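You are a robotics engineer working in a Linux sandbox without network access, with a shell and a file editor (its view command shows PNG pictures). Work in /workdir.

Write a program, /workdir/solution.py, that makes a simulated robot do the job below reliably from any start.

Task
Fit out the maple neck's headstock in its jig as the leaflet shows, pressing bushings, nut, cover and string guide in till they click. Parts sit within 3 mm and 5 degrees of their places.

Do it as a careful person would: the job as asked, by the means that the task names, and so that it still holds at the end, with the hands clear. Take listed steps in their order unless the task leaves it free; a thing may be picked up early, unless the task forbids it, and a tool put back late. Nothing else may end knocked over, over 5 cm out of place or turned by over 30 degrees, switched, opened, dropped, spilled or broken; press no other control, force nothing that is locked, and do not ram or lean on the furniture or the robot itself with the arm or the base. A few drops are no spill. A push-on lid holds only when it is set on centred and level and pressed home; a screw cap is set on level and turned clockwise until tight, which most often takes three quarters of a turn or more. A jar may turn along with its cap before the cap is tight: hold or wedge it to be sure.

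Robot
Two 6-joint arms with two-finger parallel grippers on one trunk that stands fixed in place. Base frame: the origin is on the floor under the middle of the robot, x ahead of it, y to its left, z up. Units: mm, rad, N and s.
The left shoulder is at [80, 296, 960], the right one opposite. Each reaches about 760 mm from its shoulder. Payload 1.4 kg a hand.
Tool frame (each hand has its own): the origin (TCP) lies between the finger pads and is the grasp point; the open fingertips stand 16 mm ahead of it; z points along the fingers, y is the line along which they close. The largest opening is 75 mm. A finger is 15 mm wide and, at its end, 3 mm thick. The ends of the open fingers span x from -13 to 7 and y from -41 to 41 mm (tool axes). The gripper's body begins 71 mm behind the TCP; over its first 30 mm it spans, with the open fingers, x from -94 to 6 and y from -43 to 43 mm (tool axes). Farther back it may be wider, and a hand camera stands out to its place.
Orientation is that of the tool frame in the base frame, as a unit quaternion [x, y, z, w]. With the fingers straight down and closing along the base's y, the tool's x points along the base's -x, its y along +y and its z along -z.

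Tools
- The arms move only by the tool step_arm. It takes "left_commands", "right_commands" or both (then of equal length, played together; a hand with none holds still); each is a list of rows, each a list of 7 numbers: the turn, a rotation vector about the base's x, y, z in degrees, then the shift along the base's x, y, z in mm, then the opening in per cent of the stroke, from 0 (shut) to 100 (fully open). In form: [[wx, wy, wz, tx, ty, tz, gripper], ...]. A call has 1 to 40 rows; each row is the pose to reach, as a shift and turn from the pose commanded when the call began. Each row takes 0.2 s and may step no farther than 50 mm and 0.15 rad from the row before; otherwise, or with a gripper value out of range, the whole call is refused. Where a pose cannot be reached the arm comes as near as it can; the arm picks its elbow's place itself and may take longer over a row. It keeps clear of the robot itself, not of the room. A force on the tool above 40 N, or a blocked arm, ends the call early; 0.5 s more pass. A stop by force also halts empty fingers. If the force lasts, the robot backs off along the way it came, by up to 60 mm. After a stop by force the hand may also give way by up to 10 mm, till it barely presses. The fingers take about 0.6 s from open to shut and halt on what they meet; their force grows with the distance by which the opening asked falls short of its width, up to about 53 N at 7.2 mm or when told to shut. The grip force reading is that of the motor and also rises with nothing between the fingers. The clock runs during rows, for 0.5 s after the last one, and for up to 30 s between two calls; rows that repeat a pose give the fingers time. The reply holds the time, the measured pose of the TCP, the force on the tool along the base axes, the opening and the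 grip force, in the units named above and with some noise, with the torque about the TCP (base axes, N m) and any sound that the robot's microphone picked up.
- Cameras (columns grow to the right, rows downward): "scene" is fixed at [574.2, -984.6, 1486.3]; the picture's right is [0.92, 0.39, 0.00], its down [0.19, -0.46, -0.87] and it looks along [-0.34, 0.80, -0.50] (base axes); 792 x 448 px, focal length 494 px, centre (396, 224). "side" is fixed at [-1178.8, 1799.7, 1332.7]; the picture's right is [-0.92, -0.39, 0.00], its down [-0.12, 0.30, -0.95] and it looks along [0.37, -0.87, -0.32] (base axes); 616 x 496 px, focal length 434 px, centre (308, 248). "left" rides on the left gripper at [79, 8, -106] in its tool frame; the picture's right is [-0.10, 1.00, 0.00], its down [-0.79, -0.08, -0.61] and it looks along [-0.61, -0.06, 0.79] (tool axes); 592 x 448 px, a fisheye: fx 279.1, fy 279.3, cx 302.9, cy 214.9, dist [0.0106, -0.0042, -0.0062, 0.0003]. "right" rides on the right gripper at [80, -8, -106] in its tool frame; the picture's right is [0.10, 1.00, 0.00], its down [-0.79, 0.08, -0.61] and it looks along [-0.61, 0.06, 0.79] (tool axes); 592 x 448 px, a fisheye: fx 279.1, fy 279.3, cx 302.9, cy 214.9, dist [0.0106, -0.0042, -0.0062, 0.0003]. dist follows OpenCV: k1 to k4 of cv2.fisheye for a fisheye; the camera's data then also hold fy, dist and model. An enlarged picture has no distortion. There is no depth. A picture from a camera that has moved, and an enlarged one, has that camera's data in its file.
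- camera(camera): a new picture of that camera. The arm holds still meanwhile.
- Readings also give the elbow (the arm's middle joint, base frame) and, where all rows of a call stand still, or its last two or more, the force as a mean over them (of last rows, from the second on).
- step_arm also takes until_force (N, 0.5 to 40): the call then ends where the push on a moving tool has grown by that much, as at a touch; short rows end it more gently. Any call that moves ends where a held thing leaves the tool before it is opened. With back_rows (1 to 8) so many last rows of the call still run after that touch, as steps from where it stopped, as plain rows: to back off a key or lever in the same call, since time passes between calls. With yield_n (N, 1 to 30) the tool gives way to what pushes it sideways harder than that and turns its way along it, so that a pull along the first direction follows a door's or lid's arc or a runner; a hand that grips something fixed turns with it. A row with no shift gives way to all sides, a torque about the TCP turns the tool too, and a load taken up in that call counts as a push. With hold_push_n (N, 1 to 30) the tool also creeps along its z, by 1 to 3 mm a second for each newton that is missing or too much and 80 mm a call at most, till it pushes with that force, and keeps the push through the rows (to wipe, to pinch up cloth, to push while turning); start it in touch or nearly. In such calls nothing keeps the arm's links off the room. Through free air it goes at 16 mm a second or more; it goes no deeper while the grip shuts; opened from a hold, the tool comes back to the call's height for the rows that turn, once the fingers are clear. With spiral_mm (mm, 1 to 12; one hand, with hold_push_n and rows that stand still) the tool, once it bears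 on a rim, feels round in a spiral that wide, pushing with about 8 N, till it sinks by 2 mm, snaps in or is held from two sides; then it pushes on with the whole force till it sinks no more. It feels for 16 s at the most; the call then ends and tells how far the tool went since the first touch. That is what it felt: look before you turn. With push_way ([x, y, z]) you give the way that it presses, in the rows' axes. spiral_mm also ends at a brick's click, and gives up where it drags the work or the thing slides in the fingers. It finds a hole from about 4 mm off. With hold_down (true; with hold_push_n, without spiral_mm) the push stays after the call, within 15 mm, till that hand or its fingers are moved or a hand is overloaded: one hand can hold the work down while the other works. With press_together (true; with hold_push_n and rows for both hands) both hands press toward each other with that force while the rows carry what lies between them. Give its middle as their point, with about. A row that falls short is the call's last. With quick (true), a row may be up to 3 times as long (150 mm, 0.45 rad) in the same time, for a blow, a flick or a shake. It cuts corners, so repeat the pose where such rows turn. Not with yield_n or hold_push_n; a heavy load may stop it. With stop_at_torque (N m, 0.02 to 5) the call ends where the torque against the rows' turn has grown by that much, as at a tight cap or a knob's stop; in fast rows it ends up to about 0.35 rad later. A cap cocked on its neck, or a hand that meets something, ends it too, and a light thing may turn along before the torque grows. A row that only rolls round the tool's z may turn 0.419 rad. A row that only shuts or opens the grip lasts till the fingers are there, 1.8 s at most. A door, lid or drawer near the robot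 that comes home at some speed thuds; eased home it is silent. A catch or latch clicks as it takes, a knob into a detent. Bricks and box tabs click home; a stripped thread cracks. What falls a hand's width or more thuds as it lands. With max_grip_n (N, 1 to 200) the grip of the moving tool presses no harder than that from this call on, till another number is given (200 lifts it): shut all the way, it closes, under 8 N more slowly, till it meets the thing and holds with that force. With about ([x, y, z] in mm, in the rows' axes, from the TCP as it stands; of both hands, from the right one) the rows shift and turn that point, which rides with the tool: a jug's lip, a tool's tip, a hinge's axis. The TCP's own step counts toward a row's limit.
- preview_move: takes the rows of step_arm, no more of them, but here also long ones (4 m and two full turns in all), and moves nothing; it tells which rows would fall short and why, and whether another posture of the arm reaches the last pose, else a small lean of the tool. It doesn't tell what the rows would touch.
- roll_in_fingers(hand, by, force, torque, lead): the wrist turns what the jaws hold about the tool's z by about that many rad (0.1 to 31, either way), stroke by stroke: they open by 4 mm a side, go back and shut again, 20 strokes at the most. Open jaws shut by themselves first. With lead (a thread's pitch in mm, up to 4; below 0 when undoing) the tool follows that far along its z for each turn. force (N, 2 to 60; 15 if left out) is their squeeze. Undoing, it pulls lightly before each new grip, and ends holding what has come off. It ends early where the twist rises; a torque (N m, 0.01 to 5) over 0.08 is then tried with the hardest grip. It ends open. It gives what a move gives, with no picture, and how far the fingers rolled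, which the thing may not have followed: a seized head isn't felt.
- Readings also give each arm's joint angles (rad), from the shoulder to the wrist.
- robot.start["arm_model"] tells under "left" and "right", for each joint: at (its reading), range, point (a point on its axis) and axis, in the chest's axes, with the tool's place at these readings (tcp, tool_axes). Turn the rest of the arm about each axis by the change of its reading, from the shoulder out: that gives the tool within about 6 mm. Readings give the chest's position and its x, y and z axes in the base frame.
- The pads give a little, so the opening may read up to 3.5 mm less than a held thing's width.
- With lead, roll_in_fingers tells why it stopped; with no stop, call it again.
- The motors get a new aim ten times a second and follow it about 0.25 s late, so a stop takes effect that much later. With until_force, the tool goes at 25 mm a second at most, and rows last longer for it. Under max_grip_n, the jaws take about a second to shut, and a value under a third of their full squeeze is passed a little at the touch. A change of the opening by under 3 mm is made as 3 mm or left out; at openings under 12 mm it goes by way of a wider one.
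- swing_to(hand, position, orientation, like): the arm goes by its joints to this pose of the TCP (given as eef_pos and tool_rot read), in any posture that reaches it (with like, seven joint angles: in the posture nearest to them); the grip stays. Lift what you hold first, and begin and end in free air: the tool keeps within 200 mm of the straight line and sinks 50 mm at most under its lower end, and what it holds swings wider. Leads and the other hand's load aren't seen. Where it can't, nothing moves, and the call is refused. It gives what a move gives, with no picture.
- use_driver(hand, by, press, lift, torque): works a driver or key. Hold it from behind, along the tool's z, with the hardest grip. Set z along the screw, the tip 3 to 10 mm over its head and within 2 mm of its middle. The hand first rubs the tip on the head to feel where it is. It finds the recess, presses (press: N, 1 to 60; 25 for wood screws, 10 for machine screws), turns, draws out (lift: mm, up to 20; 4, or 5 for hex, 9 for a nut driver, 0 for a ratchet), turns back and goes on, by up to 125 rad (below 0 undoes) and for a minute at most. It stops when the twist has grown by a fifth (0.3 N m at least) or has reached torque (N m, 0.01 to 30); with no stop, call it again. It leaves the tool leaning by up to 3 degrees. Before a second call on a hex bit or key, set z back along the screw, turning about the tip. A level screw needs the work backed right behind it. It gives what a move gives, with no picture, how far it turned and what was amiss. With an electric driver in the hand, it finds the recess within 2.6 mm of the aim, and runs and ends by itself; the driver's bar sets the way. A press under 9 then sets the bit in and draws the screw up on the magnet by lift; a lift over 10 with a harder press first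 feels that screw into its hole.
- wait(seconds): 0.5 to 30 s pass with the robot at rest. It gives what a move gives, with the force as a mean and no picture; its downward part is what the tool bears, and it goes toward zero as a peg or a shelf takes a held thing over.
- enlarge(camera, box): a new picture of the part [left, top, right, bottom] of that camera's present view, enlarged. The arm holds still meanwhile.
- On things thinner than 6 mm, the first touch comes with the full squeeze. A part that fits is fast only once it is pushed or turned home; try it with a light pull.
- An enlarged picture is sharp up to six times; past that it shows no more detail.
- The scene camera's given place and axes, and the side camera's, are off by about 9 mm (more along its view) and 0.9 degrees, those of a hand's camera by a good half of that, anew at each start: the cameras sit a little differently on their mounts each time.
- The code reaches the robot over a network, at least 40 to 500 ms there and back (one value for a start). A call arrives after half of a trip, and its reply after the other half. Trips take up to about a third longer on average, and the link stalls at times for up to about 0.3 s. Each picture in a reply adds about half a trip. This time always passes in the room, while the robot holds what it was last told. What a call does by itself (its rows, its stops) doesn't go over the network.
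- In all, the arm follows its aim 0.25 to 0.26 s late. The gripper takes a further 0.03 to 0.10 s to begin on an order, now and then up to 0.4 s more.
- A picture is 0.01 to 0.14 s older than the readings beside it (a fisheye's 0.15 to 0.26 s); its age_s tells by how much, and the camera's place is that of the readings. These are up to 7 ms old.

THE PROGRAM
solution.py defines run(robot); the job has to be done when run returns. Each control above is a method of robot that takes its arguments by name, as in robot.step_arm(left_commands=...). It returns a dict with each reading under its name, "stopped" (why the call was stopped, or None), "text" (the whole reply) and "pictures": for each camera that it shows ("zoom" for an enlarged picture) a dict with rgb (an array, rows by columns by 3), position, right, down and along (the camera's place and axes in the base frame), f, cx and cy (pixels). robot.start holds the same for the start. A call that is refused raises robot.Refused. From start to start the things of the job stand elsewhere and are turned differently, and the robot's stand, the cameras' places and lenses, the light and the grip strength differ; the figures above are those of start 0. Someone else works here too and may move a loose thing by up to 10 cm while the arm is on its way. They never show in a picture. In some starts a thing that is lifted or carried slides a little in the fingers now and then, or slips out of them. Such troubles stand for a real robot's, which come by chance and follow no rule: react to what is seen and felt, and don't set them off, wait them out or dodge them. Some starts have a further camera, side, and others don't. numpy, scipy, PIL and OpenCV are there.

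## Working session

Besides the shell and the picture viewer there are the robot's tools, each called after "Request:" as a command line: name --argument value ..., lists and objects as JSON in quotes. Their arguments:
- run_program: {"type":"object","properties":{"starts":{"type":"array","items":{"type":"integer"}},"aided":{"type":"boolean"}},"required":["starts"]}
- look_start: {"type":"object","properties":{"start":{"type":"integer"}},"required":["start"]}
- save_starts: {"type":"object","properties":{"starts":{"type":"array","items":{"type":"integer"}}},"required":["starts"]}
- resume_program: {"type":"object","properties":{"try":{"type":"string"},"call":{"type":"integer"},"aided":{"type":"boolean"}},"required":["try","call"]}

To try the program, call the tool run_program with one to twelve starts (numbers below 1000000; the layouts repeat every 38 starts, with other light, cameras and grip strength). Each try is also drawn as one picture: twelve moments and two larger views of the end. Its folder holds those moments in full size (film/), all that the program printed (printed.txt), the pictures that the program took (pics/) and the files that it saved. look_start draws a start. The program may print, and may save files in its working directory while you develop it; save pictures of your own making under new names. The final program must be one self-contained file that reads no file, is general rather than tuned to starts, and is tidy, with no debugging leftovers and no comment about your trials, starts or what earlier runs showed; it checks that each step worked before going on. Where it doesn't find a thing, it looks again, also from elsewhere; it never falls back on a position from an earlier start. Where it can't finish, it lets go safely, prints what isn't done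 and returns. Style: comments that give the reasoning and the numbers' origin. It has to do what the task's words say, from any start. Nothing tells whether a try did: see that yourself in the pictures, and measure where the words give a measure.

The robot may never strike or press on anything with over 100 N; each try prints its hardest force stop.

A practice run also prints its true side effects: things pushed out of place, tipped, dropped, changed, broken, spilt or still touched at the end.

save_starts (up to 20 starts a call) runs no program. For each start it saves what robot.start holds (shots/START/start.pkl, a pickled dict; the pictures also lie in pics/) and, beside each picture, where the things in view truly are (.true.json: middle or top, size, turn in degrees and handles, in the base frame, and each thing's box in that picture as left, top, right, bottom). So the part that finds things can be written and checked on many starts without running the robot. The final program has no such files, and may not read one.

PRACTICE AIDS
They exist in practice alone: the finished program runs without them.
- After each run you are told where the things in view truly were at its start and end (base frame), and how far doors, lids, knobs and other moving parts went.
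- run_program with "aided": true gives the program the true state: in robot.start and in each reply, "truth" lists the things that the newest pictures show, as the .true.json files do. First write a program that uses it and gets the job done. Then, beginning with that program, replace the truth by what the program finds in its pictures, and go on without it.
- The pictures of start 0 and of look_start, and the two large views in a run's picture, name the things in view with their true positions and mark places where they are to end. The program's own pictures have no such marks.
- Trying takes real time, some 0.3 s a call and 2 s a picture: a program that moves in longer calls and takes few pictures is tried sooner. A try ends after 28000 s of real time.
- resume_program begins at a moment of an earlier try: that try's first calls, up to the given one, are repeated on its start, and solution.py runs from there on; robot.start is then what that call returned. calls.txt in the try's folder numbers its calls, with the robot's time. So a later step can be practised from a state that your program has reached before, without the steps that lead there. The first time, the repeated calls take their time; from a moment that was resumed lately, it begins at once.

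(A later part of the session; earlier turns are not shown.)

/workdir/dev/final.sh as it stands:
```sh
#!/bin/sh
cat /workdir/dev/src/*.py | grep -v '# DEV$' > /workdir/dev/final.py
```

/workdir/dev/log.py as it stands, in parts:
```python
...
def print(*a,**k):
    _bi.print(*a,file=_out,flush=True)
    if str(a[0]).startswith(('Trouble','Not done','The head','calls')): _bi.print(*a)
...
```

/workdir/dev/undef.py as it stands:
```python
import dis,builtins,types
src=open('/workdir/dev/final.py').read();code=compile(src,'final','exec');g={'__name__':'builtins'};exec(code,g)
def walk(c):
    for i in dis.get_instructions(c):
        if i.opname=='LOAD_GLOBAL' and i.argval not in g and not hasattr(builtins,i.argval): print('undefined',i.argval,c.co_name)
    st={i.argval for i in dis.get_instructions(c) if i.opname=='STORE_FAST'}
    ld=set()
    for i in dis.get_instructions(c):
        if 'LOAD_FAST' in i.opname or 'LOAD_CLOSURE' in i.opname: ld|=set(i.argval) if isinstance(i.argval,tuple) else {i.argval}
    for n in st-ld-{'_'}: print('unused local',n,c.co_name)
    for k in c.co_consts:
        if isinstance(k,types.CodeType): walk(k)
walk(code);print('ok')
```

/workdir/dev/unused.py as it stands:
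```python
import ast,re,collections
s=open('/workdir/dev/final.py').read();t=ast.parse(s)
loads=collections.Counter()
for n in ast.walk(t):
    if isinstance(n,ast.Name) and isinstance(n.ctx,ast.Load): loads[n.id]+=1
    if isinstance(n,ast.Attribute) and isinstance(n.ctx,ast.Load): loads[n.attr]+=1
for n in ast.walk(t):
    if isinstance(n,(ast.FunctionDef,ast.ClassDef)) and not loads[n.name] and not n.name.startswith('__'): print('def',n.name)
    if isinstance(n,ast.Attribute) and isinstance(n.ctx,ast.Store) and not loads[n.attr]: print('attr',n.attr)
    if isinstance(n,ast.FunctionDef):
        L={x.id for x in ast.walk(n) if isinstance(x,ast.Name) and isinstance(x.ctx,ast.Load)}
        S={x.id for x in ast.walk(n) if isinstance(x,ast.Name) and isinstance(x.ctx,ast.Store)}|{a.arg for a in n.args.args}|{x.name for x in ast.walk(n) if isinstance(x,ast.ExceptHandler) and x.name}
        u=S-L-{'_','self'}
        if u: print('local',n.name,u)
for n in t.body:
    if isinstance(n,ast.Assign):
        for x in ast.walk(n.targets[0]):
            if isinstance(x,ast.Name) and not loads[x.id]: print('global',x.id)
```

```bash
cd /workdir && sh dev/final.sh && python3 dev/undef.py && awk 'length>120' dev/final.py && python3 dev/unused.py && cp dev/final.py solution.py && cp dev/final.py dev/final_v3.py && wc solution.py && grep -n -E "print\(|open\(|pickle|truth|dev" solution.py
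```

```text
ok
  2364  16714 126363 solution.py
519:        """What the sighting still misses by, in standard deviations."""
1075:        """Feed a fit to the calibration. Gives how far off it stays, in standard deviations."""
2360:            print(f'Trouble with {steps[0][0]}: {failure}.')
2364:    print('Not done: ' + ', '.join(name for name, _ in steps) if steps else 'The headstock is fitted out.')
```

Request:
run_program --starts '[620,621,622,623,624,625,626,627,628,629,630,631]'

```text
start 620: the program ran to its end; ended at 1579 s after 722 calls; force stops 0; side effects: none; picture: runs/071_start620/film.png
truly, at the start (base frame, mm): fretted maple neck middle [329.0, -32.0, 753.0], turned -90.0 degrees; gold machine head middle [441.0, -13.0, 760.0], turned 35.0 degrees; gold machine head middle [457.0, -152.0, 760.0], turned 73.0 degrees; gold machine head middle [406.0, -230.0, 760.0], turned 166.0 degrees; gold machine head middle [434.0, -373.0, 760.0], turned 18.0 degrees; gold machine head middle [414.0, -91.0, 760.0], turned -73.0 degrees; gold machine head middle [441.0, -283.0, 760.0], turned -83.0 degrees; gold bushing middle [431.0, 360.0, 757.0], turned -143.0 degrees; gold bushing middle [423.0, 323.0, 757.0], turned -93.0 degrees; gold bushing middle [424.0, 286.0, 757.0], turned -84.0 degrees; gold bushing middle [425.0, 239.0, 757.0], turned -90.0 degrees; gold bushing middle [434.0, 196.0, 757.0], turned -92.0 degrees; gold bushing middle [426.0, 155.0, 757.0], turned -90.0 degrees; truss rod cover middle [425.0, 115.0, 753.0], turned -90.0 degrees; silver string guide middle [425.0, 73.0, 753.0], turned -90.0 degrees; white string nut middle [425.0, 37.0, 757.0], turned -90.0 degrees
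truly, at the end (base frame, mm): fretted maple neck middle [525.0, 2.0, 784.0], turned -90.0 degrees; gold machine head middle [560.0, -291.0, 777.0], turned -90.0 degrees; gold machine head middle [491.0, -215.0, 777.0], turned 90.0 degrees; gold machine head middle [491.0, -291.0, 777.0], turned 90.0 degrees; gold machine head middle [491.0, -253.0, 777.0], turned 90.0 degrees; gold machine head middle [559.0, -214.0, 777.0], turned -90.0 degrees; gold machine head middle [559.0, -253.0, 777.0], turned -90.0 degrees; gold bushing middle [505.0, -215.0, 783.0], turned 100.0 degrees; gold bushing middle [505.0, -291.0, 783.0], turned -151.0 degrees; gold bushing middle [505.0, -253.0, 783.0], turned -127.0 degrees; gold bushing middle [547.0, -291.0, 783.0], turned -163.0 degrees; gold bushing middle [547.0, -253.0, 783.0], turned 179.0 degrees; gold bushing middle [547.0, -215.0, 783.0], turned -149.0 degrees; truss rod cover middle [526.0, -177.0, 783.0], turned -90.0 degrees; silver string guide middle [526.0, -234.0, 786.0], turned -135.0 degrees; white string nut middle [526.0, -138.0, 797.0], turned -90.0 degrees
The headstock is fitted out.

start 621: the program ran to its end; ended at 1484 s after 806 calls; force stops 0; side effects: none; picture: runs/071_start621/film.png
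truly, at the start (base frame, mm): fretted maple neck middle [414.0, -51.0, 753.0], turned -89.0 degrees; gold machine head middle [527.0, -97.0, 760.0], turned 174.0 degrees; gold machine head middle [500.0, -150.0, 760.0], turned -94.0 degrees; gold machine head middle [562.0, -196.0, 763.0], turned -47.0 degrees; gold machine head middle [500.0, -240.0, 760.0], turned 26.0 degrees; gold machine head middle [529.0, -347.0, 760.0], turned -31.0 degrees; gold machine head middle [446.0, -434.0, 760.0], turned 117.0 degrees; gold bushing middle [516.0, 293.0, 757.0], turned -89.0 degrees; gold bushing middle [525.0, 263.0, 757.0], turned -90.0 degrees; gold bushing middle [533.0, 227.0, 757.0], turned -98.0 degrees; gold bushing middle [525.0, 189.0, 757.0], turned -90.0 degrees; gold bushing middle [525.0, 152.0, 757.0], turned -90.0 degrees; truss rod cover middle [525.0, 65.0, 753.0], turned -90.0 degrees; silver string guide middle [525.0, 23.0, 753.0], turned -90.0 degrees; white string nut middle [525.0, -13.0, 757.0], turned -90.0 degrees
truly, at the end (base frame, mm): fretted maple neck middle [624.0, -48.0, 784.0], turned -90.0 degrees; gold machine head middle [591.0, -303.0, 777.0], turned 90.0 degrees; gold machine head middle [659.0, -265.0, 777.0], turned -90.0 degrees; gold machine head middle [591.0, -341.0, 777.0], turned 90.0 degrees; gold machine head middle [659.0, -341.0, 777.0], turned -90.0 degrees; gold machine head middle [659.0, -303.0, 777.0], turned -90.0 degrees; gold machine head middle [591.0, -265.0, 777.0], turned 90.0 degrees; gold bushing middle [603.0, -303.0, 783.0], turned 150.0 degrees; gold bushing middle [603.0, -265.0, 783.0], turned -136.0 degrees; gold bushing middle [645.0, -341.0, 783.0], turned 178.0 degrees; gold bushing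 middle [645.0, -265.0, 783.0], turned -149.0 degrees; gold bushing middle [645.0, -303.0, 783.0], turned 175.0 degrees; gold bushing middle [603.0, -341.0, 783.0], turned -154.0 degrees; truss rod cover middle [624.0, -227.0, 783.0], turned -90.0 degrees; silver string guide middle [624.0, -284.0, 786.0], turned -120.0 degrees; white string nut middle [624.0, -188.0, 797.0], turned -90.0 degrees
The headstock is fitted out.

start 622: the program ran to its end; ended at 1505 s after 795 calls; force stops 0; side effects: none; picture: runs/071_start622/film.png
truly, at the start (base frame, mm): fretted maple neck middle [434.0, 33.0, 753.0], turned -91.0 degrees; gold machine head middle [524.0, -58.0, 760.0], turned -109.0 degrees; gold machine head middle [554.0, -156.0, 760.0], turned -178.0 degrees; gold machine head middle [536.0, -5.0, 760.0], turned -80.0 degrees; gold machine head middle [527.0, -208.0, 760.0], turned 96.0 degrees; gold machine head middle [512.0, -323.0, 760.0], turned -154.0 degrees; gold machine head middle [435.0, -392.0, 760.0], turned -151.0 degrees; gold bushing middle [518.0, 356.0, 757.0], turned -76.0 degrees; gold bushing middle [525.0, 313.0, 757.0], turned -88.0 degrees; gold bushing middle [529.0, 283.0, 757.0], turned -99.0 degrees; gold bushing middle [535.0, 246.0, 757.0], turned -90.0 degrees; gold bushing middle [525.0, 202.0, 757.0], turned -90.0 degrees; gold bushing middle [517.0, 159.0, 757.0], turned -74.0 degrees; truss rod cover middle [525.0, 115.0, 753.0], turned -90.0 degrees; silver string guide middle [525.0, 73.0, 753.0], turned -90.0 degrees; white string nut middle [525.0, 37.0, 757.0], turned -90.0 degrees
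truly, at the end (base frame, mm): fretted maple neck middle [624.0, 3.0, 784.0], turned -90.0 degrees; gold machine head middle [659.0, -252.0, 777.0], turned -90.0 degrees; gold machine head middle [591.0, -252.0, 777.0], turned 90.0 degrees; gold machine head middle [659.0, -214.0, 777.0], turned -90.0 degrees; gold machine head middle [591.0, -214.0, 777.0], turned 90.0 degrees; gold machine head middle [591.0, -290.0, 777.0], turned 90.0 degrees; gold machine head middle [659.0, -290.0, 777.0], turned -90.0 degrees; gold bushing middle [646.0, -252.0, 783.0], turned -169.0 degrees; gold bushing middle [604.0, -252.0, 783.0], turned -119.0 degrees; gold bushing middle [604.0, -290.0, 783.0], turned 140.0 degrees; gold bushing middle [646.0, -290.0, 783.0], turned 151.0 degrees; gold bushing middle [646.0, -214.0, 783.0], turned -150.0 degrees; gold bushing middle [604.0, -214.0, 783.0], turned -163.0 degrees; truss rod cover middle [625.0, -176.0, 783.0], turned -90.0 degrees; silver string guide middle [625.0, -233.0, 786.0], turned -135.0 degrees; white string nut middle [625.0, -137.0, 797.0], turned -90.0 degrees
The headstock is fitted out.

start 623: the program ran to its end; ended at 1539 s after 707 calls; force stops 0; side effects: none; picture: runs/071_start623/film.png
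truly, at the start (base frame, mm): fretted maple neck middle [322.0, -10.0, 753.0], turned -91.0 degrees; gold machine head middle [412.0, -43.0, 760.0], turned -155.0 degrees; gold machine head middle [418.0, -111.0, 760.0], turned -89.0 degrees; gold machine head middle [493.0, -388.0, 760.0], turned 58.0 degrees; gold machine head middle [453.0, -214.0, 760.0], turned -24.0 degrees; gold machine head middle [413.0, -323.0, 760.0], turned -88.0 degrees; gold machine head middle [346.0, -393.0, 760.0], turned -123.0 degrees; gold bushing middle [425.0, 350.0, 757.0], turned -90.0 degrees; gold bushing middle [425.0, 313.0, 757.0], turned -90.0 degrees; gold bushing middle [425.0, 276.0, 757.0], turned -104.0 degrees; gold bushing middle [425.0, 239.0, 757.0], turned -90.0 degrees; gold bushing middle [420.0, 196.0, 757.0], turned -96.0 degrees; gold bushing middle [433.0, 162.0, 757.0], turned -96.0 degrees; truss rod cover middle [425.0, 115.0, 753.0], turned -90.0 degrees; silver string guide middle [425.0, 73.0, 753.0], turned -90.0 degrees; white string nut middle [425.0, 37.0, 757.0], turned -90.0 degrees
truly, at the end (base frame, mm): fretted maple neck middle [525.0, 3.0, 784.0], turned -90.0 degrees; gold machine head middle [491.0, -253.0, 777.0], turned 90.0 degrees; gold machine head middle [559.0, -291.0, 777.0], turned -90.0 degrees; gold machine head middle [491.0, -215.0, 777.0], turned 90.0 degrees; gold machine head middle [491.0, -291.0, 777.0], turned 90.0 degrees; gold machine head middle [559.0, -253.0, 777.0], turned -90.0 degrees; gold machine head middle [559.0, -215.0, 777.0], turned -90.0 degrees; gold bushing middle [503.0, -252.0, 783.0], turned -180.0 degrees; gold bushing middle [545.0, -214.0, 783.0], turned 165.0 degrees; gold bushing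 middle [545.0, -252.0, 783.0], turned 150.0 degrees; gold bushing middle [545.0, -290.0, 783.0], turned -165.0 degrees; gold bushing middle [503.0, -290.0, 783.0], turned 144.0 degrees; gold bushing middle [503.0, -214.0, 783.0], turned 176.0 degrees; truss rod cover middle [524.0, -176.0, 783.0], turned -89.0 degrees; silver string guide middle [524.0, -233.0, 786.0], turned -135.0 degrees; white string nut middle [524.0, -137.0, 797.0], turned -90.0 degrees
The headstock is fitted out.

start 624: the program ran to its end; ended at 1377 s after 752 calls; force stops 0; side effects: none; picture: runs/071_start624/film.png
truly, at the start (base frame, mm): fretted maple neck middle [314.0, 1.0, 753.0], turned -89.0 degrees; gold machine head middle [412.0, -97.0, 760.0], turned -89.0 degrees; gold machine head middle [432.0, -156.0, 760.0], turned -90.0 degrees; gold machine head middle [429.0, -240.0, 760.0], turned 27.0 degrees; gold machine head middle [415.0, -396.0, 760.0], turned -105.0 degrees; gold machine head middle [412.0, -312.0, 760.0], turned -99.0 degrees; gold machine head middle [438.0, -353.0, 760.0], turned -89.0 degrees; gold bushing middle [434.0, 308.0, 757.0], turned -94.0 degrees; gold bushing middle [431.0, 275.0, 757.0], turned -101.0 degrees; gold bushing middle [425.0, 226.0, 757.0], turned -90.0 degrees; gold bushing middle [416.0, 196.0, 757.0], turned -92.0 degrees; gold bushing middle [431.0, 165.0, 757.0], turned -100.0 degrees; gold bushing middle [417.0, 119.0, 757.0], turned -96.0 degrees; truss rod cover middle [425.0, 65.0, 753.0], turned -90.0 degrees; silver string guide middle [425.0, 23.0, 753.0], turned -90.0 degrees; white string nut middle [425.0, -13.0, 757.0], turned -90.0 degrees
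truly, at the end (base frame, mm): fretted maple neck middle [524.0, -47.0, 784.0], turned -90.0 degrees; gold machine head middle [491.0, -303.0, 777.0], turned 90.0 degrees; gold machine head middle [491.0, -341.0, 777.0], turned 90.0 degrees; gold machine head middle [491.0, -265.0, 777.0], turned 90.0 degrees; gold machine head middle [559.0, -265.0, 777.0], turned -90.0 degrees; gold machine head middle [559.0, -303.0, 777.0], turned -90.0 degrees; gold machine head middle [559.0, -341.0, 777.0], turned -90.0 degrees; gold bushing middle [545.0, -340.0, 783.0], turned -169.0 degrees; gold bushing middle [503.0, -340.0, 783.0], turned 95.0 degrees; gold bushing middle [503.0, -264.0, 783.0], turned 161.0 degrees; gold bushing middle [503.0, -302.0, 783.0], turned -166.0 degrees; gold bushing middle [545.0, -302.0, 783.0], turned -142.0 degrees; gold bushing middle [545.0, -264.0, 783.0], turned -108.0 degrees; truss rod cover middle [524.0, -226.0, 783.0], turned -88.0 degrees; silver string guide middle [524.0, -283.0, 786.0], turned -135.0 degrees; white string nut middle [524.0, -188.0, 797.0], turned -90.0 degrees
The headstock is fitted out.

start 625: the program ran to its end; ended at 1561 s after 792 calls; force stops 0; side effects: none; picture: runs/071_start625/film.png
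truly, at the start (base frame, mm): fretted maple neck middle [433.0, -63.0, 753.0], turned -90.0 degrees; gold machine head middle [532.0, -236.0, 760.0], turned -67.0 degrees; gold machine head middle [528.0, -142.0, 760.0], turned 123.0 degrees; gold machine head middle [370.0, -122.0, 760.0], turned -177.0 degrees; gold machine head middle [448.0, -450.0, 760.0], turned -64.0 degrees; gold machine head middle [664.0, -429.0, 760.0], turned -55.0 degrees; gold machine head middle [551.0, -362.0, 760.0], turned 125.0 degrees; gold bushing middle [517.0, 301.0, 757.0], turned -88.0 degrees; gold bushing middle [523.0, 270.0, 757.0], turned -88.0 degrees; gold bushing middle [513.0, 239.0, 757.0], turned -82.0 degrees; gold bushing middle [537.0, 201.0, 757.0], turned -92.0 degrees; gold bushing middle [525.0, 152.0, 757.0], turned -90.0 degrees; gold bushing middle [512.0, 109.0, 757.0], turned -93.0 degrees; truss rod cover middle [525.0, 65.0, 753.0], turned -90.0 degrees; silver string guide middle [525.0, 23.0, 753.0], turned -90.0 degrees; white string nut middle [525.0, -13.0, 757.0], turned -90.0 degrees
truly, at the end (base frame, mm): fretted maple neck middle [625.0, -47.0, 784.0], turned -90.0 degrees; gold machine head middle [659.0, -264.0, 777.0], turned -90.0 degrees; gold machine head middle [591.0, -264.0, 777.0], turned 90.0 degrees; gold machine head middle [591.0, -340.0, 777.0], turned 90.0 degrees; gold machine head middle [659.0, -302.0, 777.0], turned -90.0 degrees; gold machine head middle [659.0, -340.0, 777.0], turned -90.0 degrees; gold machine head middle [591.0, -302.0, 777.0], turned 90.0 degrees; gold bushing middle [646.0, -340.0, 783.0], turned -162.0 degrees; gold bushing middle [604.0, -340.0, 783.0], turned -133.0 degrees; gold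 bushing middle [604.0, -302.0, 783.0], turned -107.0 degrees; gold bushing middle [604.0, -264.0, 783.0], turned 164.0 degrees; gold bushing middle [646.0, -302.0, 783.0], turned -179.0 degrees; gold bushing middle [646.0, -264.0, 783.0], turned -153.0 degrees; truss rod cover middle [625.0, -226.0, 783.0], turned -91.0 degrees; silver string guide middle [625.0, -283.0, 786.0], turned -120.0 degrees; white string nut middle [625.0, -187.0, 797.0], turned -90.0 degrees
The headstock is fitted out.

start 626: the program ran to its end; ended at 1837 s after 785 calls; force stops 0; side effects: none; picture: runs/071_start626/film.png
truly, at the start (base frame, mm): fretted maple neck middle [382.0, -55.0, 753.0], turned -88.0 degrees; gold machine head middle [526.0, -150.0, 764.0], turned -157.0 degrees; gold machine head middle [468.0, -126.0, 760.0], turned -103.0 degrees; gold machine head middle [522.0, 105.0, 760.0], turned -2.0 degrees; gold machine head middle [474.0, -236.0, 760.0], turned 32.0 degrees; gold machine head middle [501.0, -379.0, 760.0], turned -7.0 degrees; gold machine head middle [368.0, -440.0, 760.0], turned 102.0 degrees; gold bushing middle [464.0, 295.0, 757.0], turned -82.0 degrees; gold bushing middle [467.0, 263.0, 757.0], turned -81.0 degrees; gold bushing middle [468.0, 232.0, 757.0], turned -88.0 degrees; gold bushing middle [468.0, 185.0, 757.0], turned -85.0 degrees; gold bushing middle [463.0, 146.0, 757.0], turned -93.0 degrees; gold bushing middle [467.0, 103.0, 757.0], turned -98.0 degrees; truss rod cover middle [475.0, 65.0, 753.0], turned -90.0 degrees; silver string guide middle [475.0, 23.0, 753.0], turned -90.0 degrees; white string nut middle [475.0, -13.0, 757.0], turned -90.0 degrees
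truly, at the end (base frame, mm): fretted maple neck middle [574.0, -48.0, 784.0], turned -90.0 degrees; gold machine head middle [609.0, -341.0, 777.0], turned -90.0 degrees; gold machine head middle [609.0, -265.0, 777.0], turned -90.0 degrees; gold machine head middle [541.0, -303.0, 777.0], turned 90.0 degrees; gold machine head middle [609.0, -303.0, 777.0], turned -90.0 degrees; gold machine head middle [541.0, -341.0, 777.0], turned 90.0 degrees; gold machine head middle [541.0, -265.0, 777.0], turned 90.0 degrees; gold bushing middle [553.0, -341.0, 783.0], turned -153.0 degrees; gold bushing middle [553.0, -303.0, 783.0], turned -123.0 degrees; gold bushing middle [553.0, -265.0, 783.0], turned -118.0 degrees; gold bushing middle [595.0, -341.0, 783.0], turned 172.0 degrees; gold bushing middle [595.0, -303.0, 783.0], turned -152.0 degrees; gold bushing middle [595.0, -265.0, 783.0], turned -158.0 degrees; truss rod cover middle [574.0, -227.0, 783.0], turned -90.0 degrees; silver string guide middle [574.0, -284.0, 786.0], turned -120.0 degrees; white string nut middle [574.0, -188.0, 797.0], turned -90.0 degrees
The headstock is fitted out.

start 627: the program ran to its end; ended at 1288 s after 689 calls; force stops 0; side effects: none; picture: runs/071_start627/film.png
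truly, at the start (base frame, mm): fretted maple neck middle [307.0, -46.0, 753.0], turned -90.0 degrees; gold machine head middle [424.0, -55.0, 760.0], turned -57.0 degrees; gold machine head middle [433.0, -155.0, 760.0], turned 169.0 degrees; gold machine head middle [414.0, -331.0, 760.0], turned 149.0 degrees; gold machine head middle [307.0, -428.0, 760.0], turned 137.0 degrees; gold machine head middle [482.0, -449.0, 760.0], turned -75.0 degrees; gold machine head middle [406.0, -223.0, 760.0], turned 56.0 degrees; gold bushing middle [431.0, 306.0, 757.0], turned -85.0 degrees; gold bushing middle [435.0, 263.0, 757.0], turned -86.0 degrees; gold bushing middle [432.0, 229.0, 757.0], turned -90.0 degrees; gold bushing middle [412.0, 192.0, 757.0], turned -92.0 degrees; gold bushing middle [413.0, 155.0, 757.0], turned -93.0 degrees; gold bushing middle [433.0, 104.0, 757.0], turned -93.0 degrees; truss rod cover middle [425.0, 65.0, 753.0], turned -90.0 degrees; silver string guide middle [425.0, 23.0, 753.0], turned -90.0 degrees; white string nut middle [425.0, -13.0, 757.0], turned -90.0 degrees
truly, at the end (base frame, mm): fretted maple neck middle [524.0, -47.0, 784.0], turned -90.0 degrees; gold machine head middle [559.0, -265.0, 777.0], turned -90.0 degrees; gold machine head middle [491.0, -303.0, 777.0], turned 90.0 degrees; gold machine head middle [491.0, -341.0, 777.0], turned 90.0 degrees; gold machine head middle [559.0, -341.0, 777.0], turned -90.0 degrees; gold machine head middle [559.0, -303.0, 777.0], turned -90.0 degrees; gold machine head middle [491.0, -265.0, 777.0], turned 90.0 degrees; gold bushing middle [503.0, -340.0, 783.0], turned 125.0 degrees; gold bushing middle [503.0, -264.0, 783.0], turned 152.0 degrees; gold bushing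 middle [503.0, -302.0, 783.0], turned 133.0 degrees; gold bushing middle [545.0, -340.0, 783.0], turned 149.0 degrees; gold bushing middle [545.0, -302.0, 783.0], turned -153.0 degrees; gold bushing middle [545.0, -264.0, 783.0], turned 162.0 degrees; truss rod cover middle [524.0, -226.0, 783.0], turned -89.0 degrees; silver string guide middle [524.0, -283.0, 786.0], turned -135.0 degrees; white string nut middle [524.0, -187.0, 797.0], turned -90.0 degrees
The headstock is fitted out.

start 628: the program ran to its end; ended at 1503 s after 791 calls; force stops 0; side effects: none; picture: runs/071_start628/film.png
truly, at the start (base frame, mm): fretted maple neck middle [410.0, -37.0, 753.0], turned -91.0 degrees; gold machine head middle [551.0, -12.0, 760.0], turned -78.0 degrees; gold machine head middle [505.0, -76.0, 760.0], turned -123.0 degrees; gold machine head middle [566.0, -109.0, 760.0], turned 163.0 degrees; gold machine head middle [644.0, -373.0, 760.0], turned 127.0 degrees; gold machine head middle [492.0, -176.0, 760.0], turned -30.0 degrees; gold machine head middle [526.0, -321.0, 760.0], turned -105.0 degrees; gold bushing middle [517.0, 353.0, 757.0], turned -94.0 degrees; gold bushing middle [536.0, 317.0, 757.0], turned -86.0 degrees; gold bushing middle [512.0, 275.0, 757.0], turned -91.0 degrees; gold bushing middle [532.0, 235.0, 757.0], turned -93.0 degrees; gold bushing middle [525.0, 202.0, 757.0], turned -90.0 degrees; gold bushing middle [536.0, 165.0, 757.0], turned -94.0 degrees; truss rod cover middle [525.0, 115.0, 753.0], turned -90.0 degrees; silver string guide middle [525.0, 73.0, 753.0], turned -90.0 degrees; white string nut middle [525.0, 37.0, 757.0], turned -90.0 degrees
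truly, at the end (base frame, mm): fretted maple neck middle [625.0, 3.0, 784.0], turned -90.0 degrees; gold machine head middle [659.0, -252.0, 777.0], turned -90.0 degrees; gold machine head middle [591.0, -252.0, 777.0], turned 90.0 degrees; gold machine head middle [591.0, -214.0, 777.0], turned 90.0 degrees; gold machine head middle [591.0, -290.0, 777.0], turned 90.0 degrees; gold machine head middle [659.0, -290.0, 777.0], turned -90.0 degrees; gold machine head middle [659.0, -214.0, 777.0], turned -90.0 degrees; gold bushing middle [646.0, -252.0, 783.0], turned -171.0 degrees; gold bushing middle [646.0, -290.0, 783.0], turned -177.0 degrees; gold bushing middle [646.0, -214.0, 783.0], turned 178.0 degrees; gold bushing middle [604.0, -252.0, 783.0], turned 177.0 degrees; gold bushing middle [604.0, -214.0, 783.0], turned 179.0 degrees; gold bushing middle [604.0, -290.0, 783.0], turned -167.0 degrees; truss rod cover middle [625.0, -176.0, 783.0], turned -90.0 degrees; silver string guide middle [625.0, -233.0, 786.0], turned -117.0 degrees; white string nut middle [625.0, -137.0, 797.0], turned -90.0 degrees
The headstock is fitted out.

start 629: the program ran to its end; ended at 1678 s after 766 calls; force stops 0; side effects: none; picture: runs/071_start629/film.png
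truly, at the start (base frame, mm): fretted maple neck middle [315.0, 37.0, 753.0], turned -91.0 degrees; gold machine head middle [431.0, -23.0, 760.0], turned 107.0 degrees; gold machine head middle [421.0, -79.0, 760.0], turned -96.0 degrees; gold machine head middle [412.0, -129.0, 760.0], turned -81.0 degrees; gold machine head middle [357.0, -369.0, 760.0], turned 67.0 degrees; gold machine head middle [412.0, -242.0, 760.0], turned -111.0 degrees; gold machine head middle [523.0, -378.0, 760.0], turned -47.0 degrees; gold bushing middle [422.0, 357.0, 757.0], turned -86.0 degrees; gold bushing middle [425.0, 313.0, 757.0], turned -90.0 degrees; gold bushing middle [414.0, 277.0, 757.0], turned -85.0 degrees; gold bushing middle [414.0, 242.0, 757.0], turned -90.0 degrees; gold bushing middle [420.0, 195.0, 757.0], turned -83.0 degrees; gold bushing middle [436.0, 153.0, 757.0], turned -93.0 degrees; truss rod cover middle [425.0, 115.0, 753.0], turned -90.0 degrees; silver string guide middle [425.0, 73.0, 753.0], turned -90.0 degrees; white string nut middle [425.0, 37.0, 757.0], turned -90.0 degrees
truly, at the end (base frame, mm): fretted maple neck middle [525.0, 3.0, 784.0], turned -90.0 degrees; gold machine head middle [491.0, -253.0, 777.0], turned 90.0 degrees; gold machine head middle [559.0, -291.0, 777.0], turned -90.0 degrees; gold machine head middle [559.0, -215.0, 777.0], turned -90.0 degrees; gold machine head middle [491.0, -215.0, 777.0], turned 90.0 degrees; gold machine head middle [559.0, -253.0, 777.0], turned -90.0 degrees; gold machine head middle [491.0, -291.0, 777.0], turned 90.0 degrees; gold bushing middle [504.0, -290.0, 783.0], turned -177.0 degrees; gold bushing middle [546.0, -214.0, 783.0], turned 165.0 degrees; gold bushing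 middle [546.0, -252.0, 783.0], turned -174.0 degrees; gold bushing middle [546.0, -290.0, 783.0], turned -180.0 degrees; gold bushing middle [504.0, -252.0, 783.0], turned 115.0 degrees; gold bushing middle [504.0, -214.0, 783.0], turned -168.0 degrees; truss rod cover middle [525.0, -176.0, 783.0], turned -90.0 degrees; silver string guide middle [525.0, -233.0, 786.0], turned -135.0 degrees; white string nut middle [525.0, -137.0, 797.0], turned -90.0 degrees
The headstock is fitted out.

start 630: the program ran to its end; ended at 1553 s after 801 calls; force stops 0; side effects: none; picture: runs/071_start630/film.png
truly, at the start (base frame, mm): fretted maple neck middle [371.0, 101.0, 753.0], turned -90.0 degrees; gold machine head middle [490.0, -141.0, 760.0], turned -74.0 degrees; gold machine head middle [468.0, -69.0, 760.0], turned 169.0 degrees; gold machine head middle [463.0, 75.0, 760.0], turned -146.0 degrees; gold machine head middle [493.0, 8.0, 760.0], turned -152.0 degrees; gold machine head middle [387.0, -286.0, 760.0], turned 102.0 degrees; gold machine head middle [570.0, -289.0, 760.0], turned -40.0 degrees; gold bushing middle [488.0, 446.0, 757.0], turned -87.0 degrees; gold bushing middle [483.0, 415.0, 757.0], turned -86.0 degrees; gold bushing middle [475.0, 376.0, 757.0], turned -90.0 degrees; gold bushing middle [475.0, 339.0, 757.0], turned -90.0 degrees; gold bushing middle [483.0, 299.0, 757.0], turned -82.0 degrees; gold bushing middle [477.0, 257.0, 757.0], turned -99.0 degrees; truss rod cover middle [475.0, 215.0, 753.0], turned -90.0 degrees; silver string guide middle [475.0, 173.0, 753.0], turned -90.0 degrees; white string nut middle [475.0, 137.0, 757.0], turned -90.0 degrees
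truly, at the end (base frame, mm): fretted maple neck middle [575.0, 103.0, 784.0], turned -90.0 degrees; gold machine head middle [609.0, -115.0, 777.0], turned -90.0 degrees; gold machine head middle [541.0, -153.0, 777.0], turned 90.0 degrees; gold machine head middle [541.0, -191.0, 777.0], turned 90.0 degrees; gold machine head middle [609.0, -191.0, 777.0], turned -90.0 degrees; gold machine head middle [541.0, -115.0, 777.0], turned 90.0 degrees; gold machine head middle [609.0, -153.0, 777.0], turned -90.0 degrees; gold bushing middle [554.0, -152.0, 783.0], turned 170.0 degrees; gold bushing middle [554.0, -114.0, 783.0], turned 155.0 degrees; gold bushing middle [596.0, -152.0, 783.0], turned -150.0 degrees; gold bushing middle [596.0, -190.0, 783.0], turned -180.0 degrees; gold bushing middle [596.0, -114.0, 783.0], turned -154.0 degrees; gold bushing middle [554.0, -190.0, 783.0], turned -141.0 degrees; truss rod cover middle [575.0, -76.0, 783.0], turned -90.0 degrees; silver string guide middle [575.0, -133.0, 786.0], turned -120.0 degrees; white string nut middle [575.0, -38.0, 797.0], turned -90.0 degrees
The headstock is fitted out.

start 631: the program ran to its end; ended at 1823 s after 867 calls; force stops 0; side effects: none; picture: runs/071_start631/film.png
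truly, at the start (base frame, mm): fretted maple neck middle [418.0, -69.0, 753.0], turned -89.0 degrees; gold machine head middle [508.0, -47.0, 760.0], turned -88.0 degrees; gold machine head middle [519.0, -3.0, 760.0], turned 97.0 degrees; gold machine head middle [535.0, -134.0, 760.0], turned 54.0 degrees; gold machine head middle [542.0, -216.0, 760.0], turned 116.0 degrees; gold machine head middle [558.0, -370.0, 760.0], turned -127.0 degrees; gold machine head middle [539.0, -277.0, 760.0], turned 138.0 degrees; gold bushing middle [535.0, 361.0, 757.0], turned -102.0 degrees; gold bushing middle [518.0, 319.0, 757.0], turned -96.0 degrees; gold bushing middle [533.0, 281.0, 757.0], turned -75.0 degrees; gold bushing middle [535.0, 247.0, 757.0], turned -94.0 degrees; gold bushing middle [534.0, 207.0, 757.0], turned -83.0 degrees; gold bushing middle [534.0, 155.0, 757.0], turned -83.0 degrees; truss rod cover middle [525.0, 115.0, 753.0], turned -90.0 degrees; silver string guide middle [525.0, 73.0, 753.0], turned -90.0 degrees; white string nut middle [525.0, 37.0, 757.0], turned -90.0 degrees
truly, at the end (base frame, mm): fretted maple neck middle [625.0, 3.0, 784.0], turned -90.0 degrees; gold machine head middle [659.0, -253.0, 777.0], turned -90.0 degrees; gold machine head middle [591.0, -291.0, 777.0], turned 90.0 degrees; gold machine head middle [591.0, -253.0, 777.0], turned 90.0 degrees; gold machine head middle [591.0, -215.0, 777.0], turned 90.0 degrees; gold machine head middle [659.0, -215.0, 777.0], turned -90.0 degrees; gold machine head middle [659.0, -291.0, 777.0], turned -90.0 degrees; gold bushing middle [604.0, -214.0, 783.0], turned 135.0 degrees; gold bushing middle [646.0, -214.0, 783.0], turned -167.0 degrees; gold bushing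 middle [646.0, -252.0, 783.0], turned -165.0 degrees; gold bushing middle [646.0, -290.0, 783.0], turned 164.0 degrees; gold bushing middle [604.0, -252.0, 783.0], turned -171.0 degrees; gold bushing middle [604.0, -290.0, 783.0], turned -131.0 degrees; truss rod cover middle [625.0, -176.0, 783.0], turned -90.0 degrees; silver string guide middle [625.0, -233.0, 786.0], turned -136.0 degrees; white string nut middle [625.0, -137.0, 797.0], turned -90.0 degrees
The headstock is fitted out.
```

```bash
cd /workdir && cmp solution.py dev/final_v3.py && echo same && ls -d runs/071_* && ls runs/071_start626 runs/071_start626/film && head -c 1500 runs/071_start626/calls.txt; for d in runs/071_*; do echo "$d: $(cat $d/printed.txt | tr '\n' '|') snaps=$(grep -o -i -E 'click|snap' $d/calls.txt | wc -l) thud=$(grep -c -i thud $d/calls.txt) left=$(grep -c -i 'left the tool' $d/calls.txt)"; done
```

```text
same
runs/071_start620
runs/071_start621
runs/071_start622
runs/071_start623
runs/071_start624
runs/071_start625
runs/071_start626
runs/071_start627
runs/071_start628
runs/071_start629
runs/071_start630
runs/071_start631
runs/071_start626:
calls.txt
film
film.png
pics
printed.txt
solution.py

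runs/071_start626/film:
00_0s.png
01_54s.png
02_96s.png
03_163s.png
04_281s.png
05_444s.png
06_622s.png
07_857s.png
08_1057s.png
09_1314s.png
10_1540s.png
11_1837s.png
1 1.1 s swing_to
2 2.8 s swing_to
3 6.4 s step_arm
4 6.8 s camera
5 16.4 s step_arm
6 16.8 s enlarge
7 23.2 s step_arm
8 23.6 s enlarge
9 29.6 s step_arm
10 29.9 s enlarge
11 34.9 s step_arm
12 35.2 s enlarge
13 40.8 s step_arm
14 41.2 s enlarge
15 49.1 s step_arm
16 49.5 s enlarge
17 54.1 s step_arm
18 54.5 s enlarge
19 59.4 s step_arm
20 59.8 s camera
21 63.3 s step_arm
22 63.7 s enlarge
23 69.5 s step_arm
24 69.9 s enlarge
25 75.5 s step_arm
26 75.9 s enlarge
27 80.2 s step_arm
28 80.7 s enlarge
29 84.1 s step_arm
30 84.4 s enlarge
31 88.0 s step_arm
32 88.4 s enlarge
33 92.5 s step_arm
34 96.4 s step_arm
35 96.8 s enlarge
36 101.1 s step_arm
37 101.5 s enlarge
38 107.5 s step_arm
39 107.9 s enlarge
40 112.8 s step_arm
41 113.2 s enlarge
42 118.5 s step_arm
43 118.9 s enlarge
44 126.3 s step_arm
45 126.7 s enlarge
46 131.0 s step_arm
47 131.4 s enlarge
48 135.7 s step_arm
49 136.1 s enlarge
50 140.4 s step_arm
51 140.7 s enlarge
52 144.6 s step_arm
53 145.0 s enlarge
54 149.5 s step_arm
55 149.9 s enlarge
56 154.7 s step_arm
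57 155.0 s enlarge
58 158.2 s step_arm
59 158.5 s enlarge
60 159.1 s enlarge
61 159.8 s enlarge
62 163.4 s step_arm
63 163.8 s enlarge
64 164.4 s enlarge
65 165.0 s enlarge
66 168.7 s step_arm
67 169.1 s enlarge
68 169.9 s enlarge
69 170.6 s enlarge
70 175.1 s step_arm
71 178.8 s step_arm
72 179.1 s camera
73 179.8 s enlarge
74 180.8 s enlarge
75 181.7 s enlarge
76 182.6 s enlarge
77 183.6 s enlarge
78 184.6 s enlarge
79 188.8 s enlarge
80 193.2 s enlaruns/071_start620: The headstock is fitted out.| snaps=0 thud=0 left=0
runs/071_start621: The headstock is fitted out.| snaps=0 thud=0 left=0
runs/071_start622: The headstock is fitted out.| snaps=0 thud=0 left=0
runs/071_start623: The headstock is fitted out.| snaps=0 thud=0 left=0
runs/071_start624: The headstock is fitted out.| snaps=0 thud=0 left=0
runs/071_start625: The headstock is fitted out.| snaps=0 thud=0 left=0
runs/071_start626: The headstock is fitted out.| snaps=0 thud=0 left=0
runs/071_start627: The headstock is fitted out.| snaps=0 thud=0 left=0
runs/071_start628: The headstock is fitted out.| snaps=0 thud=0 left=0
runs/071_start629: The headstock is fitted out.| snaps=0 thud=0 left=0
runs/071_start630: The headstock is fitted out.| snaps=0 thud=0 left=0
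runs/071_start631: The headstock is fitted out.| snaps=0 thud=0 left=0
```

View /workdir/runs/071_start626/film.png

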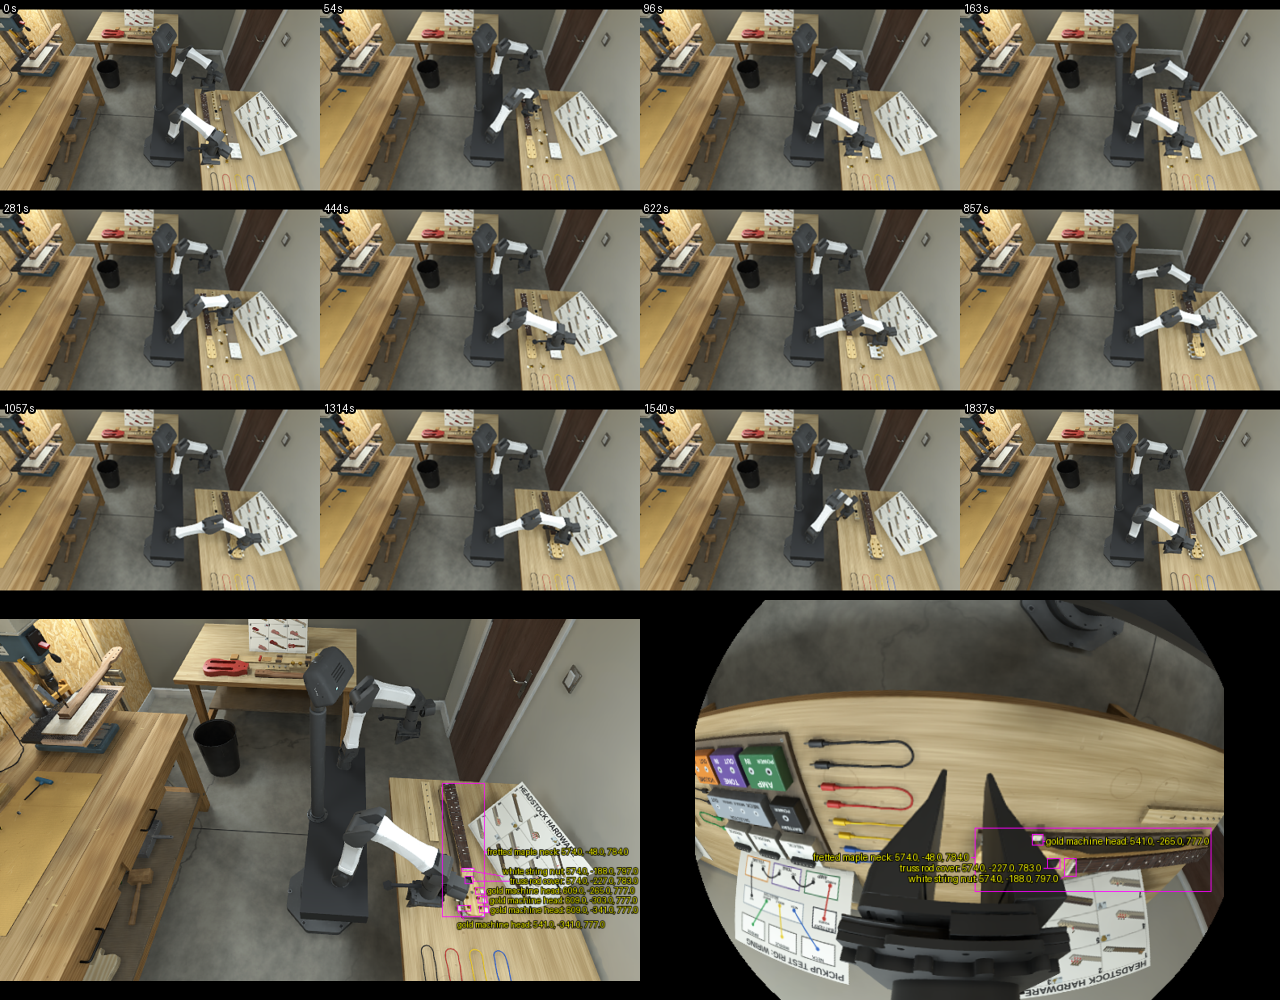

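```bash
cd /workdir && grep -n -i -B1 -A6 "guide" solution.py | head -150; ls runs/071_start626/pics | tail -24; ls shots | head -3; python3 - <<'E'
import json,glob
f=sorted(glob.glob('/workdir/shots/*/pics/*.true.json'))[0]
d=json.load(open(f))
for t in (d if isinstance(d,list) else d.get('things',d)):
    if 'guide' in json.dumps(t): print(t)
E
```

```text
3-The leaflet's order: six machine heads into the jig's pockets, the neck over their posts, and then
4:six bushings, the nut, the truss rod cover and the string guide, each pressed in till it clicks.
5-
6-The fits leave well under 1 mm of play, and the arms read some mm and degrees off. So:
7-- Things are found by fitting models of their edges to enlarged pictures from the hand cameras.
8-- The same fits calibrate the arms, and every command makes up for the joints' friction.
9-- Before a part goes in, one picture shows it in the fingers together with its hole. It enters
10-  tipped, so that the hole's wall lines it up, and it is pressed home with the fingertips.
--
243-HOLES = [(x, y) for x in (-21, 21) for y in (-38, 0, 38)]
244:GUIDE_HOLE, COVER_SLOT, NUT_SLOT = (0, 19), (0, 76), (0, 114.7)
245-FRETS = NUT_END + 648 * (1 - 2 ** (-np.arange(20) / 12))  # the usual scale of 648 mm
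246-DOTS = [(x, FRETS[n - 1:n + 1].mean()) for n in (3, 5, 7, 9, 12, 15, 17, 19) for x in ((-11, 11) if n == 12 else (0,))]
247-RIM = [(12, -68), (28, -63), (34, -52), (36, 58)]
248-NECK = Shape(
249-    [Solid([(side * half, y, z) for side in (-1, 1) for half, y in ((21.5, NUT_END), (29, HEEL))
250-            for z in (20.5, FRETBOARD)], BLACK)],
251-    [mark(ring(x, y, HEADSTOCK, 5.1), DARKER) for x, y in HOLES]
252:    + [mark(ring(*GUIDE_HOLE, HEADSTOCK, 2.25), DARKER), mark(oblong(*COVER_SLOT, HEADSTOCK, 8.8, 16.7), DARKER),
253-       mark([(x, y, HEADSTOCK) for x, y in [(-x, y) for x, y in RIM[::-1]] + RIM], ANY, 3.0, closed=False)]
254-    + [mark(ring(x, y, FRETBOARD + 0.3, 2.93), LIGHTER, 0.7) for x, y in DOTS], step=5.0,
255-    bulk=[[(side * x, y, z) for x, y in RIM + [(21.5, 94)] for side in (-1, 1) for z in (0, HEADSTOCK)]]
256-    + [block((-half, start, 0), (half, end, top)) for half, start, end, top in (
257-        (21.5, 94, 102, HEADSTOCK), (22, 102, 111, 24.6),
258-        (23, NUT_END, 200, FRETBOARD), (25.5, 200, 350, FRETBOARD), (29, 350, HEEL, FRETBOARD))])
--
288-              [mark(oblong(0, 0, 0, 7.6, 15.6), ANY, 0.6)], step=0.6)
289:GUIDE = Shape(colour_all(ANY, lathe((6, 13.5), (6, 17.5), (4.5, 19)), lathe((3.5, 8), (3.5, 14)),
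290-                         lathe((2, 0), (2, 8.5))),
291-              [mark(ring(0, 0, 19, 4.5), ANY, 0.4)], step=0.4)
292-
293-# Gripper, in the tool's frame. A finger's sections: z, from and to in x, from and to beyond the opening.
294-FINGER = [(14.3, -7.4, 5.85, 0, 2.8), (-12.4, -28.2, 5.7, 0.45, 7.6),
295-          (-46.7, -51.1, 5.9, 2.5, 21.6), (-72, -80, 6, 2.5, 33)]
--
1041-              falls=[(0, 38), (41, 0), (0, 90), (0, 180)], holds=[(9.2, 30, 1), (9.2, 24, 0), (1.5, 16, 1)])
1042:GUIDES = Kind('string guide', GUIDE, STEEL, 21, width=12, height=15.5, tips=11, grips=ANY_WAY, entry=7.3, over=7.3,
1043-              feet=ring(0, 0, 0, 2, 6), inside=1.6, tip=15, sunk=3.7, press=0, round=True,
1044-              falls=[(0, 74), (0, 90), (0, 180)], holds=[(15.5, 12, None), (3, 4, None)])
1045-
1046-
1047-class Thing:
1048-    """A shape at pose T. A part also has a kind, and has no pose while it is lost or in a hand."""
--
1094-        self.whim, self.dice, self.shunned = 0.0, np.random.default_rng(0), []
1095:        self.parts = [Thing(kind.shape, kind=kind) for kind in [HEADS] * 6 + [BUSHINGS] * 6 + [NUTS, COVERS, GUIDES]]
1096-
1097-    def all_of(self, kind):
1098-        return [part for part in self.parts if part.kind is kind]
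1099-
1100-    def loose(self, kind):
1101-        return [part for part in self.all_of(kind) if part.seat is None and part.T is not None]
--
1310-    detour = 1.2 if kind is not COVERS else 2.5  # the cost of handling it twice; the cover tips over easily
1311:    if cost > detour + end.min() and kind is not GUIDES:  # the guide doesn't stand on its pin
1312-        for arm in (arm for arm in arms if take[arm].min() < np.inf):
1313-            for spot in handover_spots(bench, (first, arm), part)[:6:3]:
1314-                there = {a: grip_costs(bench, a, part, shift(*spot)) for a in {first, arm}}
1315-                for turn in ANY_WAY:
1316-                    onward = match(np.roll(there[first], -turn, 1) + kind.barred, end, kind.turns)[0]
1317-                    cost, _, index = match(take[arm], there[arm], [turn])
--
1352-        lean, top = np.degrees(np.arccos(np.clip(goals[..., 2, 2], -1, 1))), goals[..., :2, 2] @ out
1353:        if kind is GUIDES:  # it doesn't stand. With its top pointing outward, it can be taken straight to its hole.
1354-            rest = 10 + np.abs(lean - 80) / 10 - 2 * top
1355-        else:
1356-            rest = np.where(lean < 12, lean / 10, 8 + lean / 20)
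1357-        cost = take + rest + awkwardness(bench, arm, part, goals @ grasps, spot[2], width + TIGHT)
1358-        index = np.unravel_index(cost.argmin(), cost.shape)
1359-        yield Move(cost[index], arm, grasps[index[1]], width, spare, goals[index], False)
1360:        if kind is GUIDES and arm is arms[0] and width == kind.width:
1361-            goals = np.array([seat @ spin(z=yaw) for yaw in YAWS])
1362-            cost = take + awkwardness(bench, arm, part, raised(goals, 3)[:, None] @ grasps, seat[2, 3])
1363-            cost += 0.5 * np.array([entry_costs(bench, arm, part, goal, grasps).min(0) for goal in goals])
1364-            index = np.unravel_index(cost.argmin(), cost.shape)
1365-            yield Move(cost[index], arm, grasps[index[1]], width, spare, goals[index[0]], True)
1366-
--
1616-        bench, left = self.bench, self.left
1617:        places = [(NUTS, -78, RACK_TOP), (GUIDES, -42, 4), (COVERS, 0, 8)] + [(BUSHINGS, y, RACK_TOP) for _, y in PINS]
1618-        for first in range(0, len(places), 3):
1619-            self.go(left, vantage(left, carry(bench.rack.T, (0, places[first + 1][1], RACK_TOP)), 90))
1620-            for kind, y, z in places[first:first + 3]:
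1621-                self.examine(left, self.lost(kind)[0], bench.rack.T @ shift(0, y, z), 18)
1622-        self.hunt(HEADS, carry(bench.jig.T, (-100, 40, 0)))
1623-        for kind, y, _ in places[:4]:
--
1728-        arm.push(goal @ inv(arm.held), 2 * DOWN, arm.held[:3, 3], 3)
1729:        stands = shown and lean_of(goal) < 1 and arm.part.kind is not GUIDES
1730-        self.let_go(arm, shift(*(arm.tool() @ arm.held - goal)[:2, 3]) @ goal if stands else None)
1731-
1732-    def put_away(self, arm):
1733-        """After a mishap: free the hand, laying what it still holds on the bench."""
1734-        if arm.held is None or arm.width < 1:
1735-            return self.let_go(arm)
--
1908-        # A nut that has slid along its slot still has its long edges, over half of all, in their places.
1909:        least = 0.55 if kind in (HEADS, GUIDES) else 0.7  # mirroring hides many edges of these two
1910-        # In a single view, a part that stands too high may seem to be shifted instead.
1911-        if fit.support > least and norm(off[:2]) < 1 + len(views) and abs(off[2]) < within and norm(off[3:]) < 0.07:
1912-            part.T = seat @ shift(*off[:2])
1913-            return True
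1914-        return False
1915-
--
2275-              COVERS: [shift(*COVER_SLOT, HEADSTOCK - COVERS.entry)],
2276:              GUIDES: [shift(*GUIDE_HOLE, HEADSTOCK - GUIDES.entry)]}
2277-
2278-
2279-class Job(Hands):
2280-    """The leaflet's steps."""
2281-
2282-    def fill(self, kind, base, seats, middle):
--
2348-                ('the truss rod cover', lambda: self.fit_on_neck(COVERS)),
2349:                ('the string guide', lambda: self.fit_on_neck(GUIDES))]
2350-
2351-
2352-def run(robot):
2353-    job = Job(robot)
2354-    steps, setbacks = job.steps(), 0
2355-    while steps and setbacks < 5:  # a step that is begun again leaves alone what it has done
795_zoom.json
795_zoom.png
805_zoom.json
805_zoom.png
807_zoom.json
807_zoom.png
809_zoom.json
809_zoom.png
820_zoom.json
820_zoom.png
822_zoom.json
822_zoom.png
824_zoom.json
824_zoom.png
826_zoom.json
826_zoom.png
835_zoom.json
835_zoom.png
844_zoom.json
844_zoom.png
846_zoom.json
846_zoom.png
848_zoom.json
848_zoom.png
0
1
10
{'name': 'silver string guide', 'centre': [525.0, 173.0, 753.0], 'size': [12.0, 12.0, 19.0], 'yaw': -90.0, 'tilt': 0, 'foot_top_z': [744.0, 763.0]}
```

```bash
cd /workdir && python3 - <<'E'
import glob,re
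from PIL import Image, ImageDraw
tiles=[]
for s in range(620,632):
    fs=sorted(glob.glob(f'runs/071_start{s}/pics/*.png'),key=lambda f:int(re.findall(r'/(\d+)_',f)[-1]))
    im=Image.open(fs[-1]).convert('RGB'); im.thumbnail((380,300))
    t=Image.new('RGB',(380,300)); t.paste(im,(0,0)); ImageDraw.Draw(t).text((4,4),f'{s} {fs[-1].split("/")[-1]}',fill=(255,0,0))
    tiles.append(t)
S=Image.new('RGB',(380*4,900))
for i,t in enumerate(tiles): S.paste(t,(380*(i%4),300*(i//4)))
S.save('v/a.png')
E
```

```text
(no output)
```

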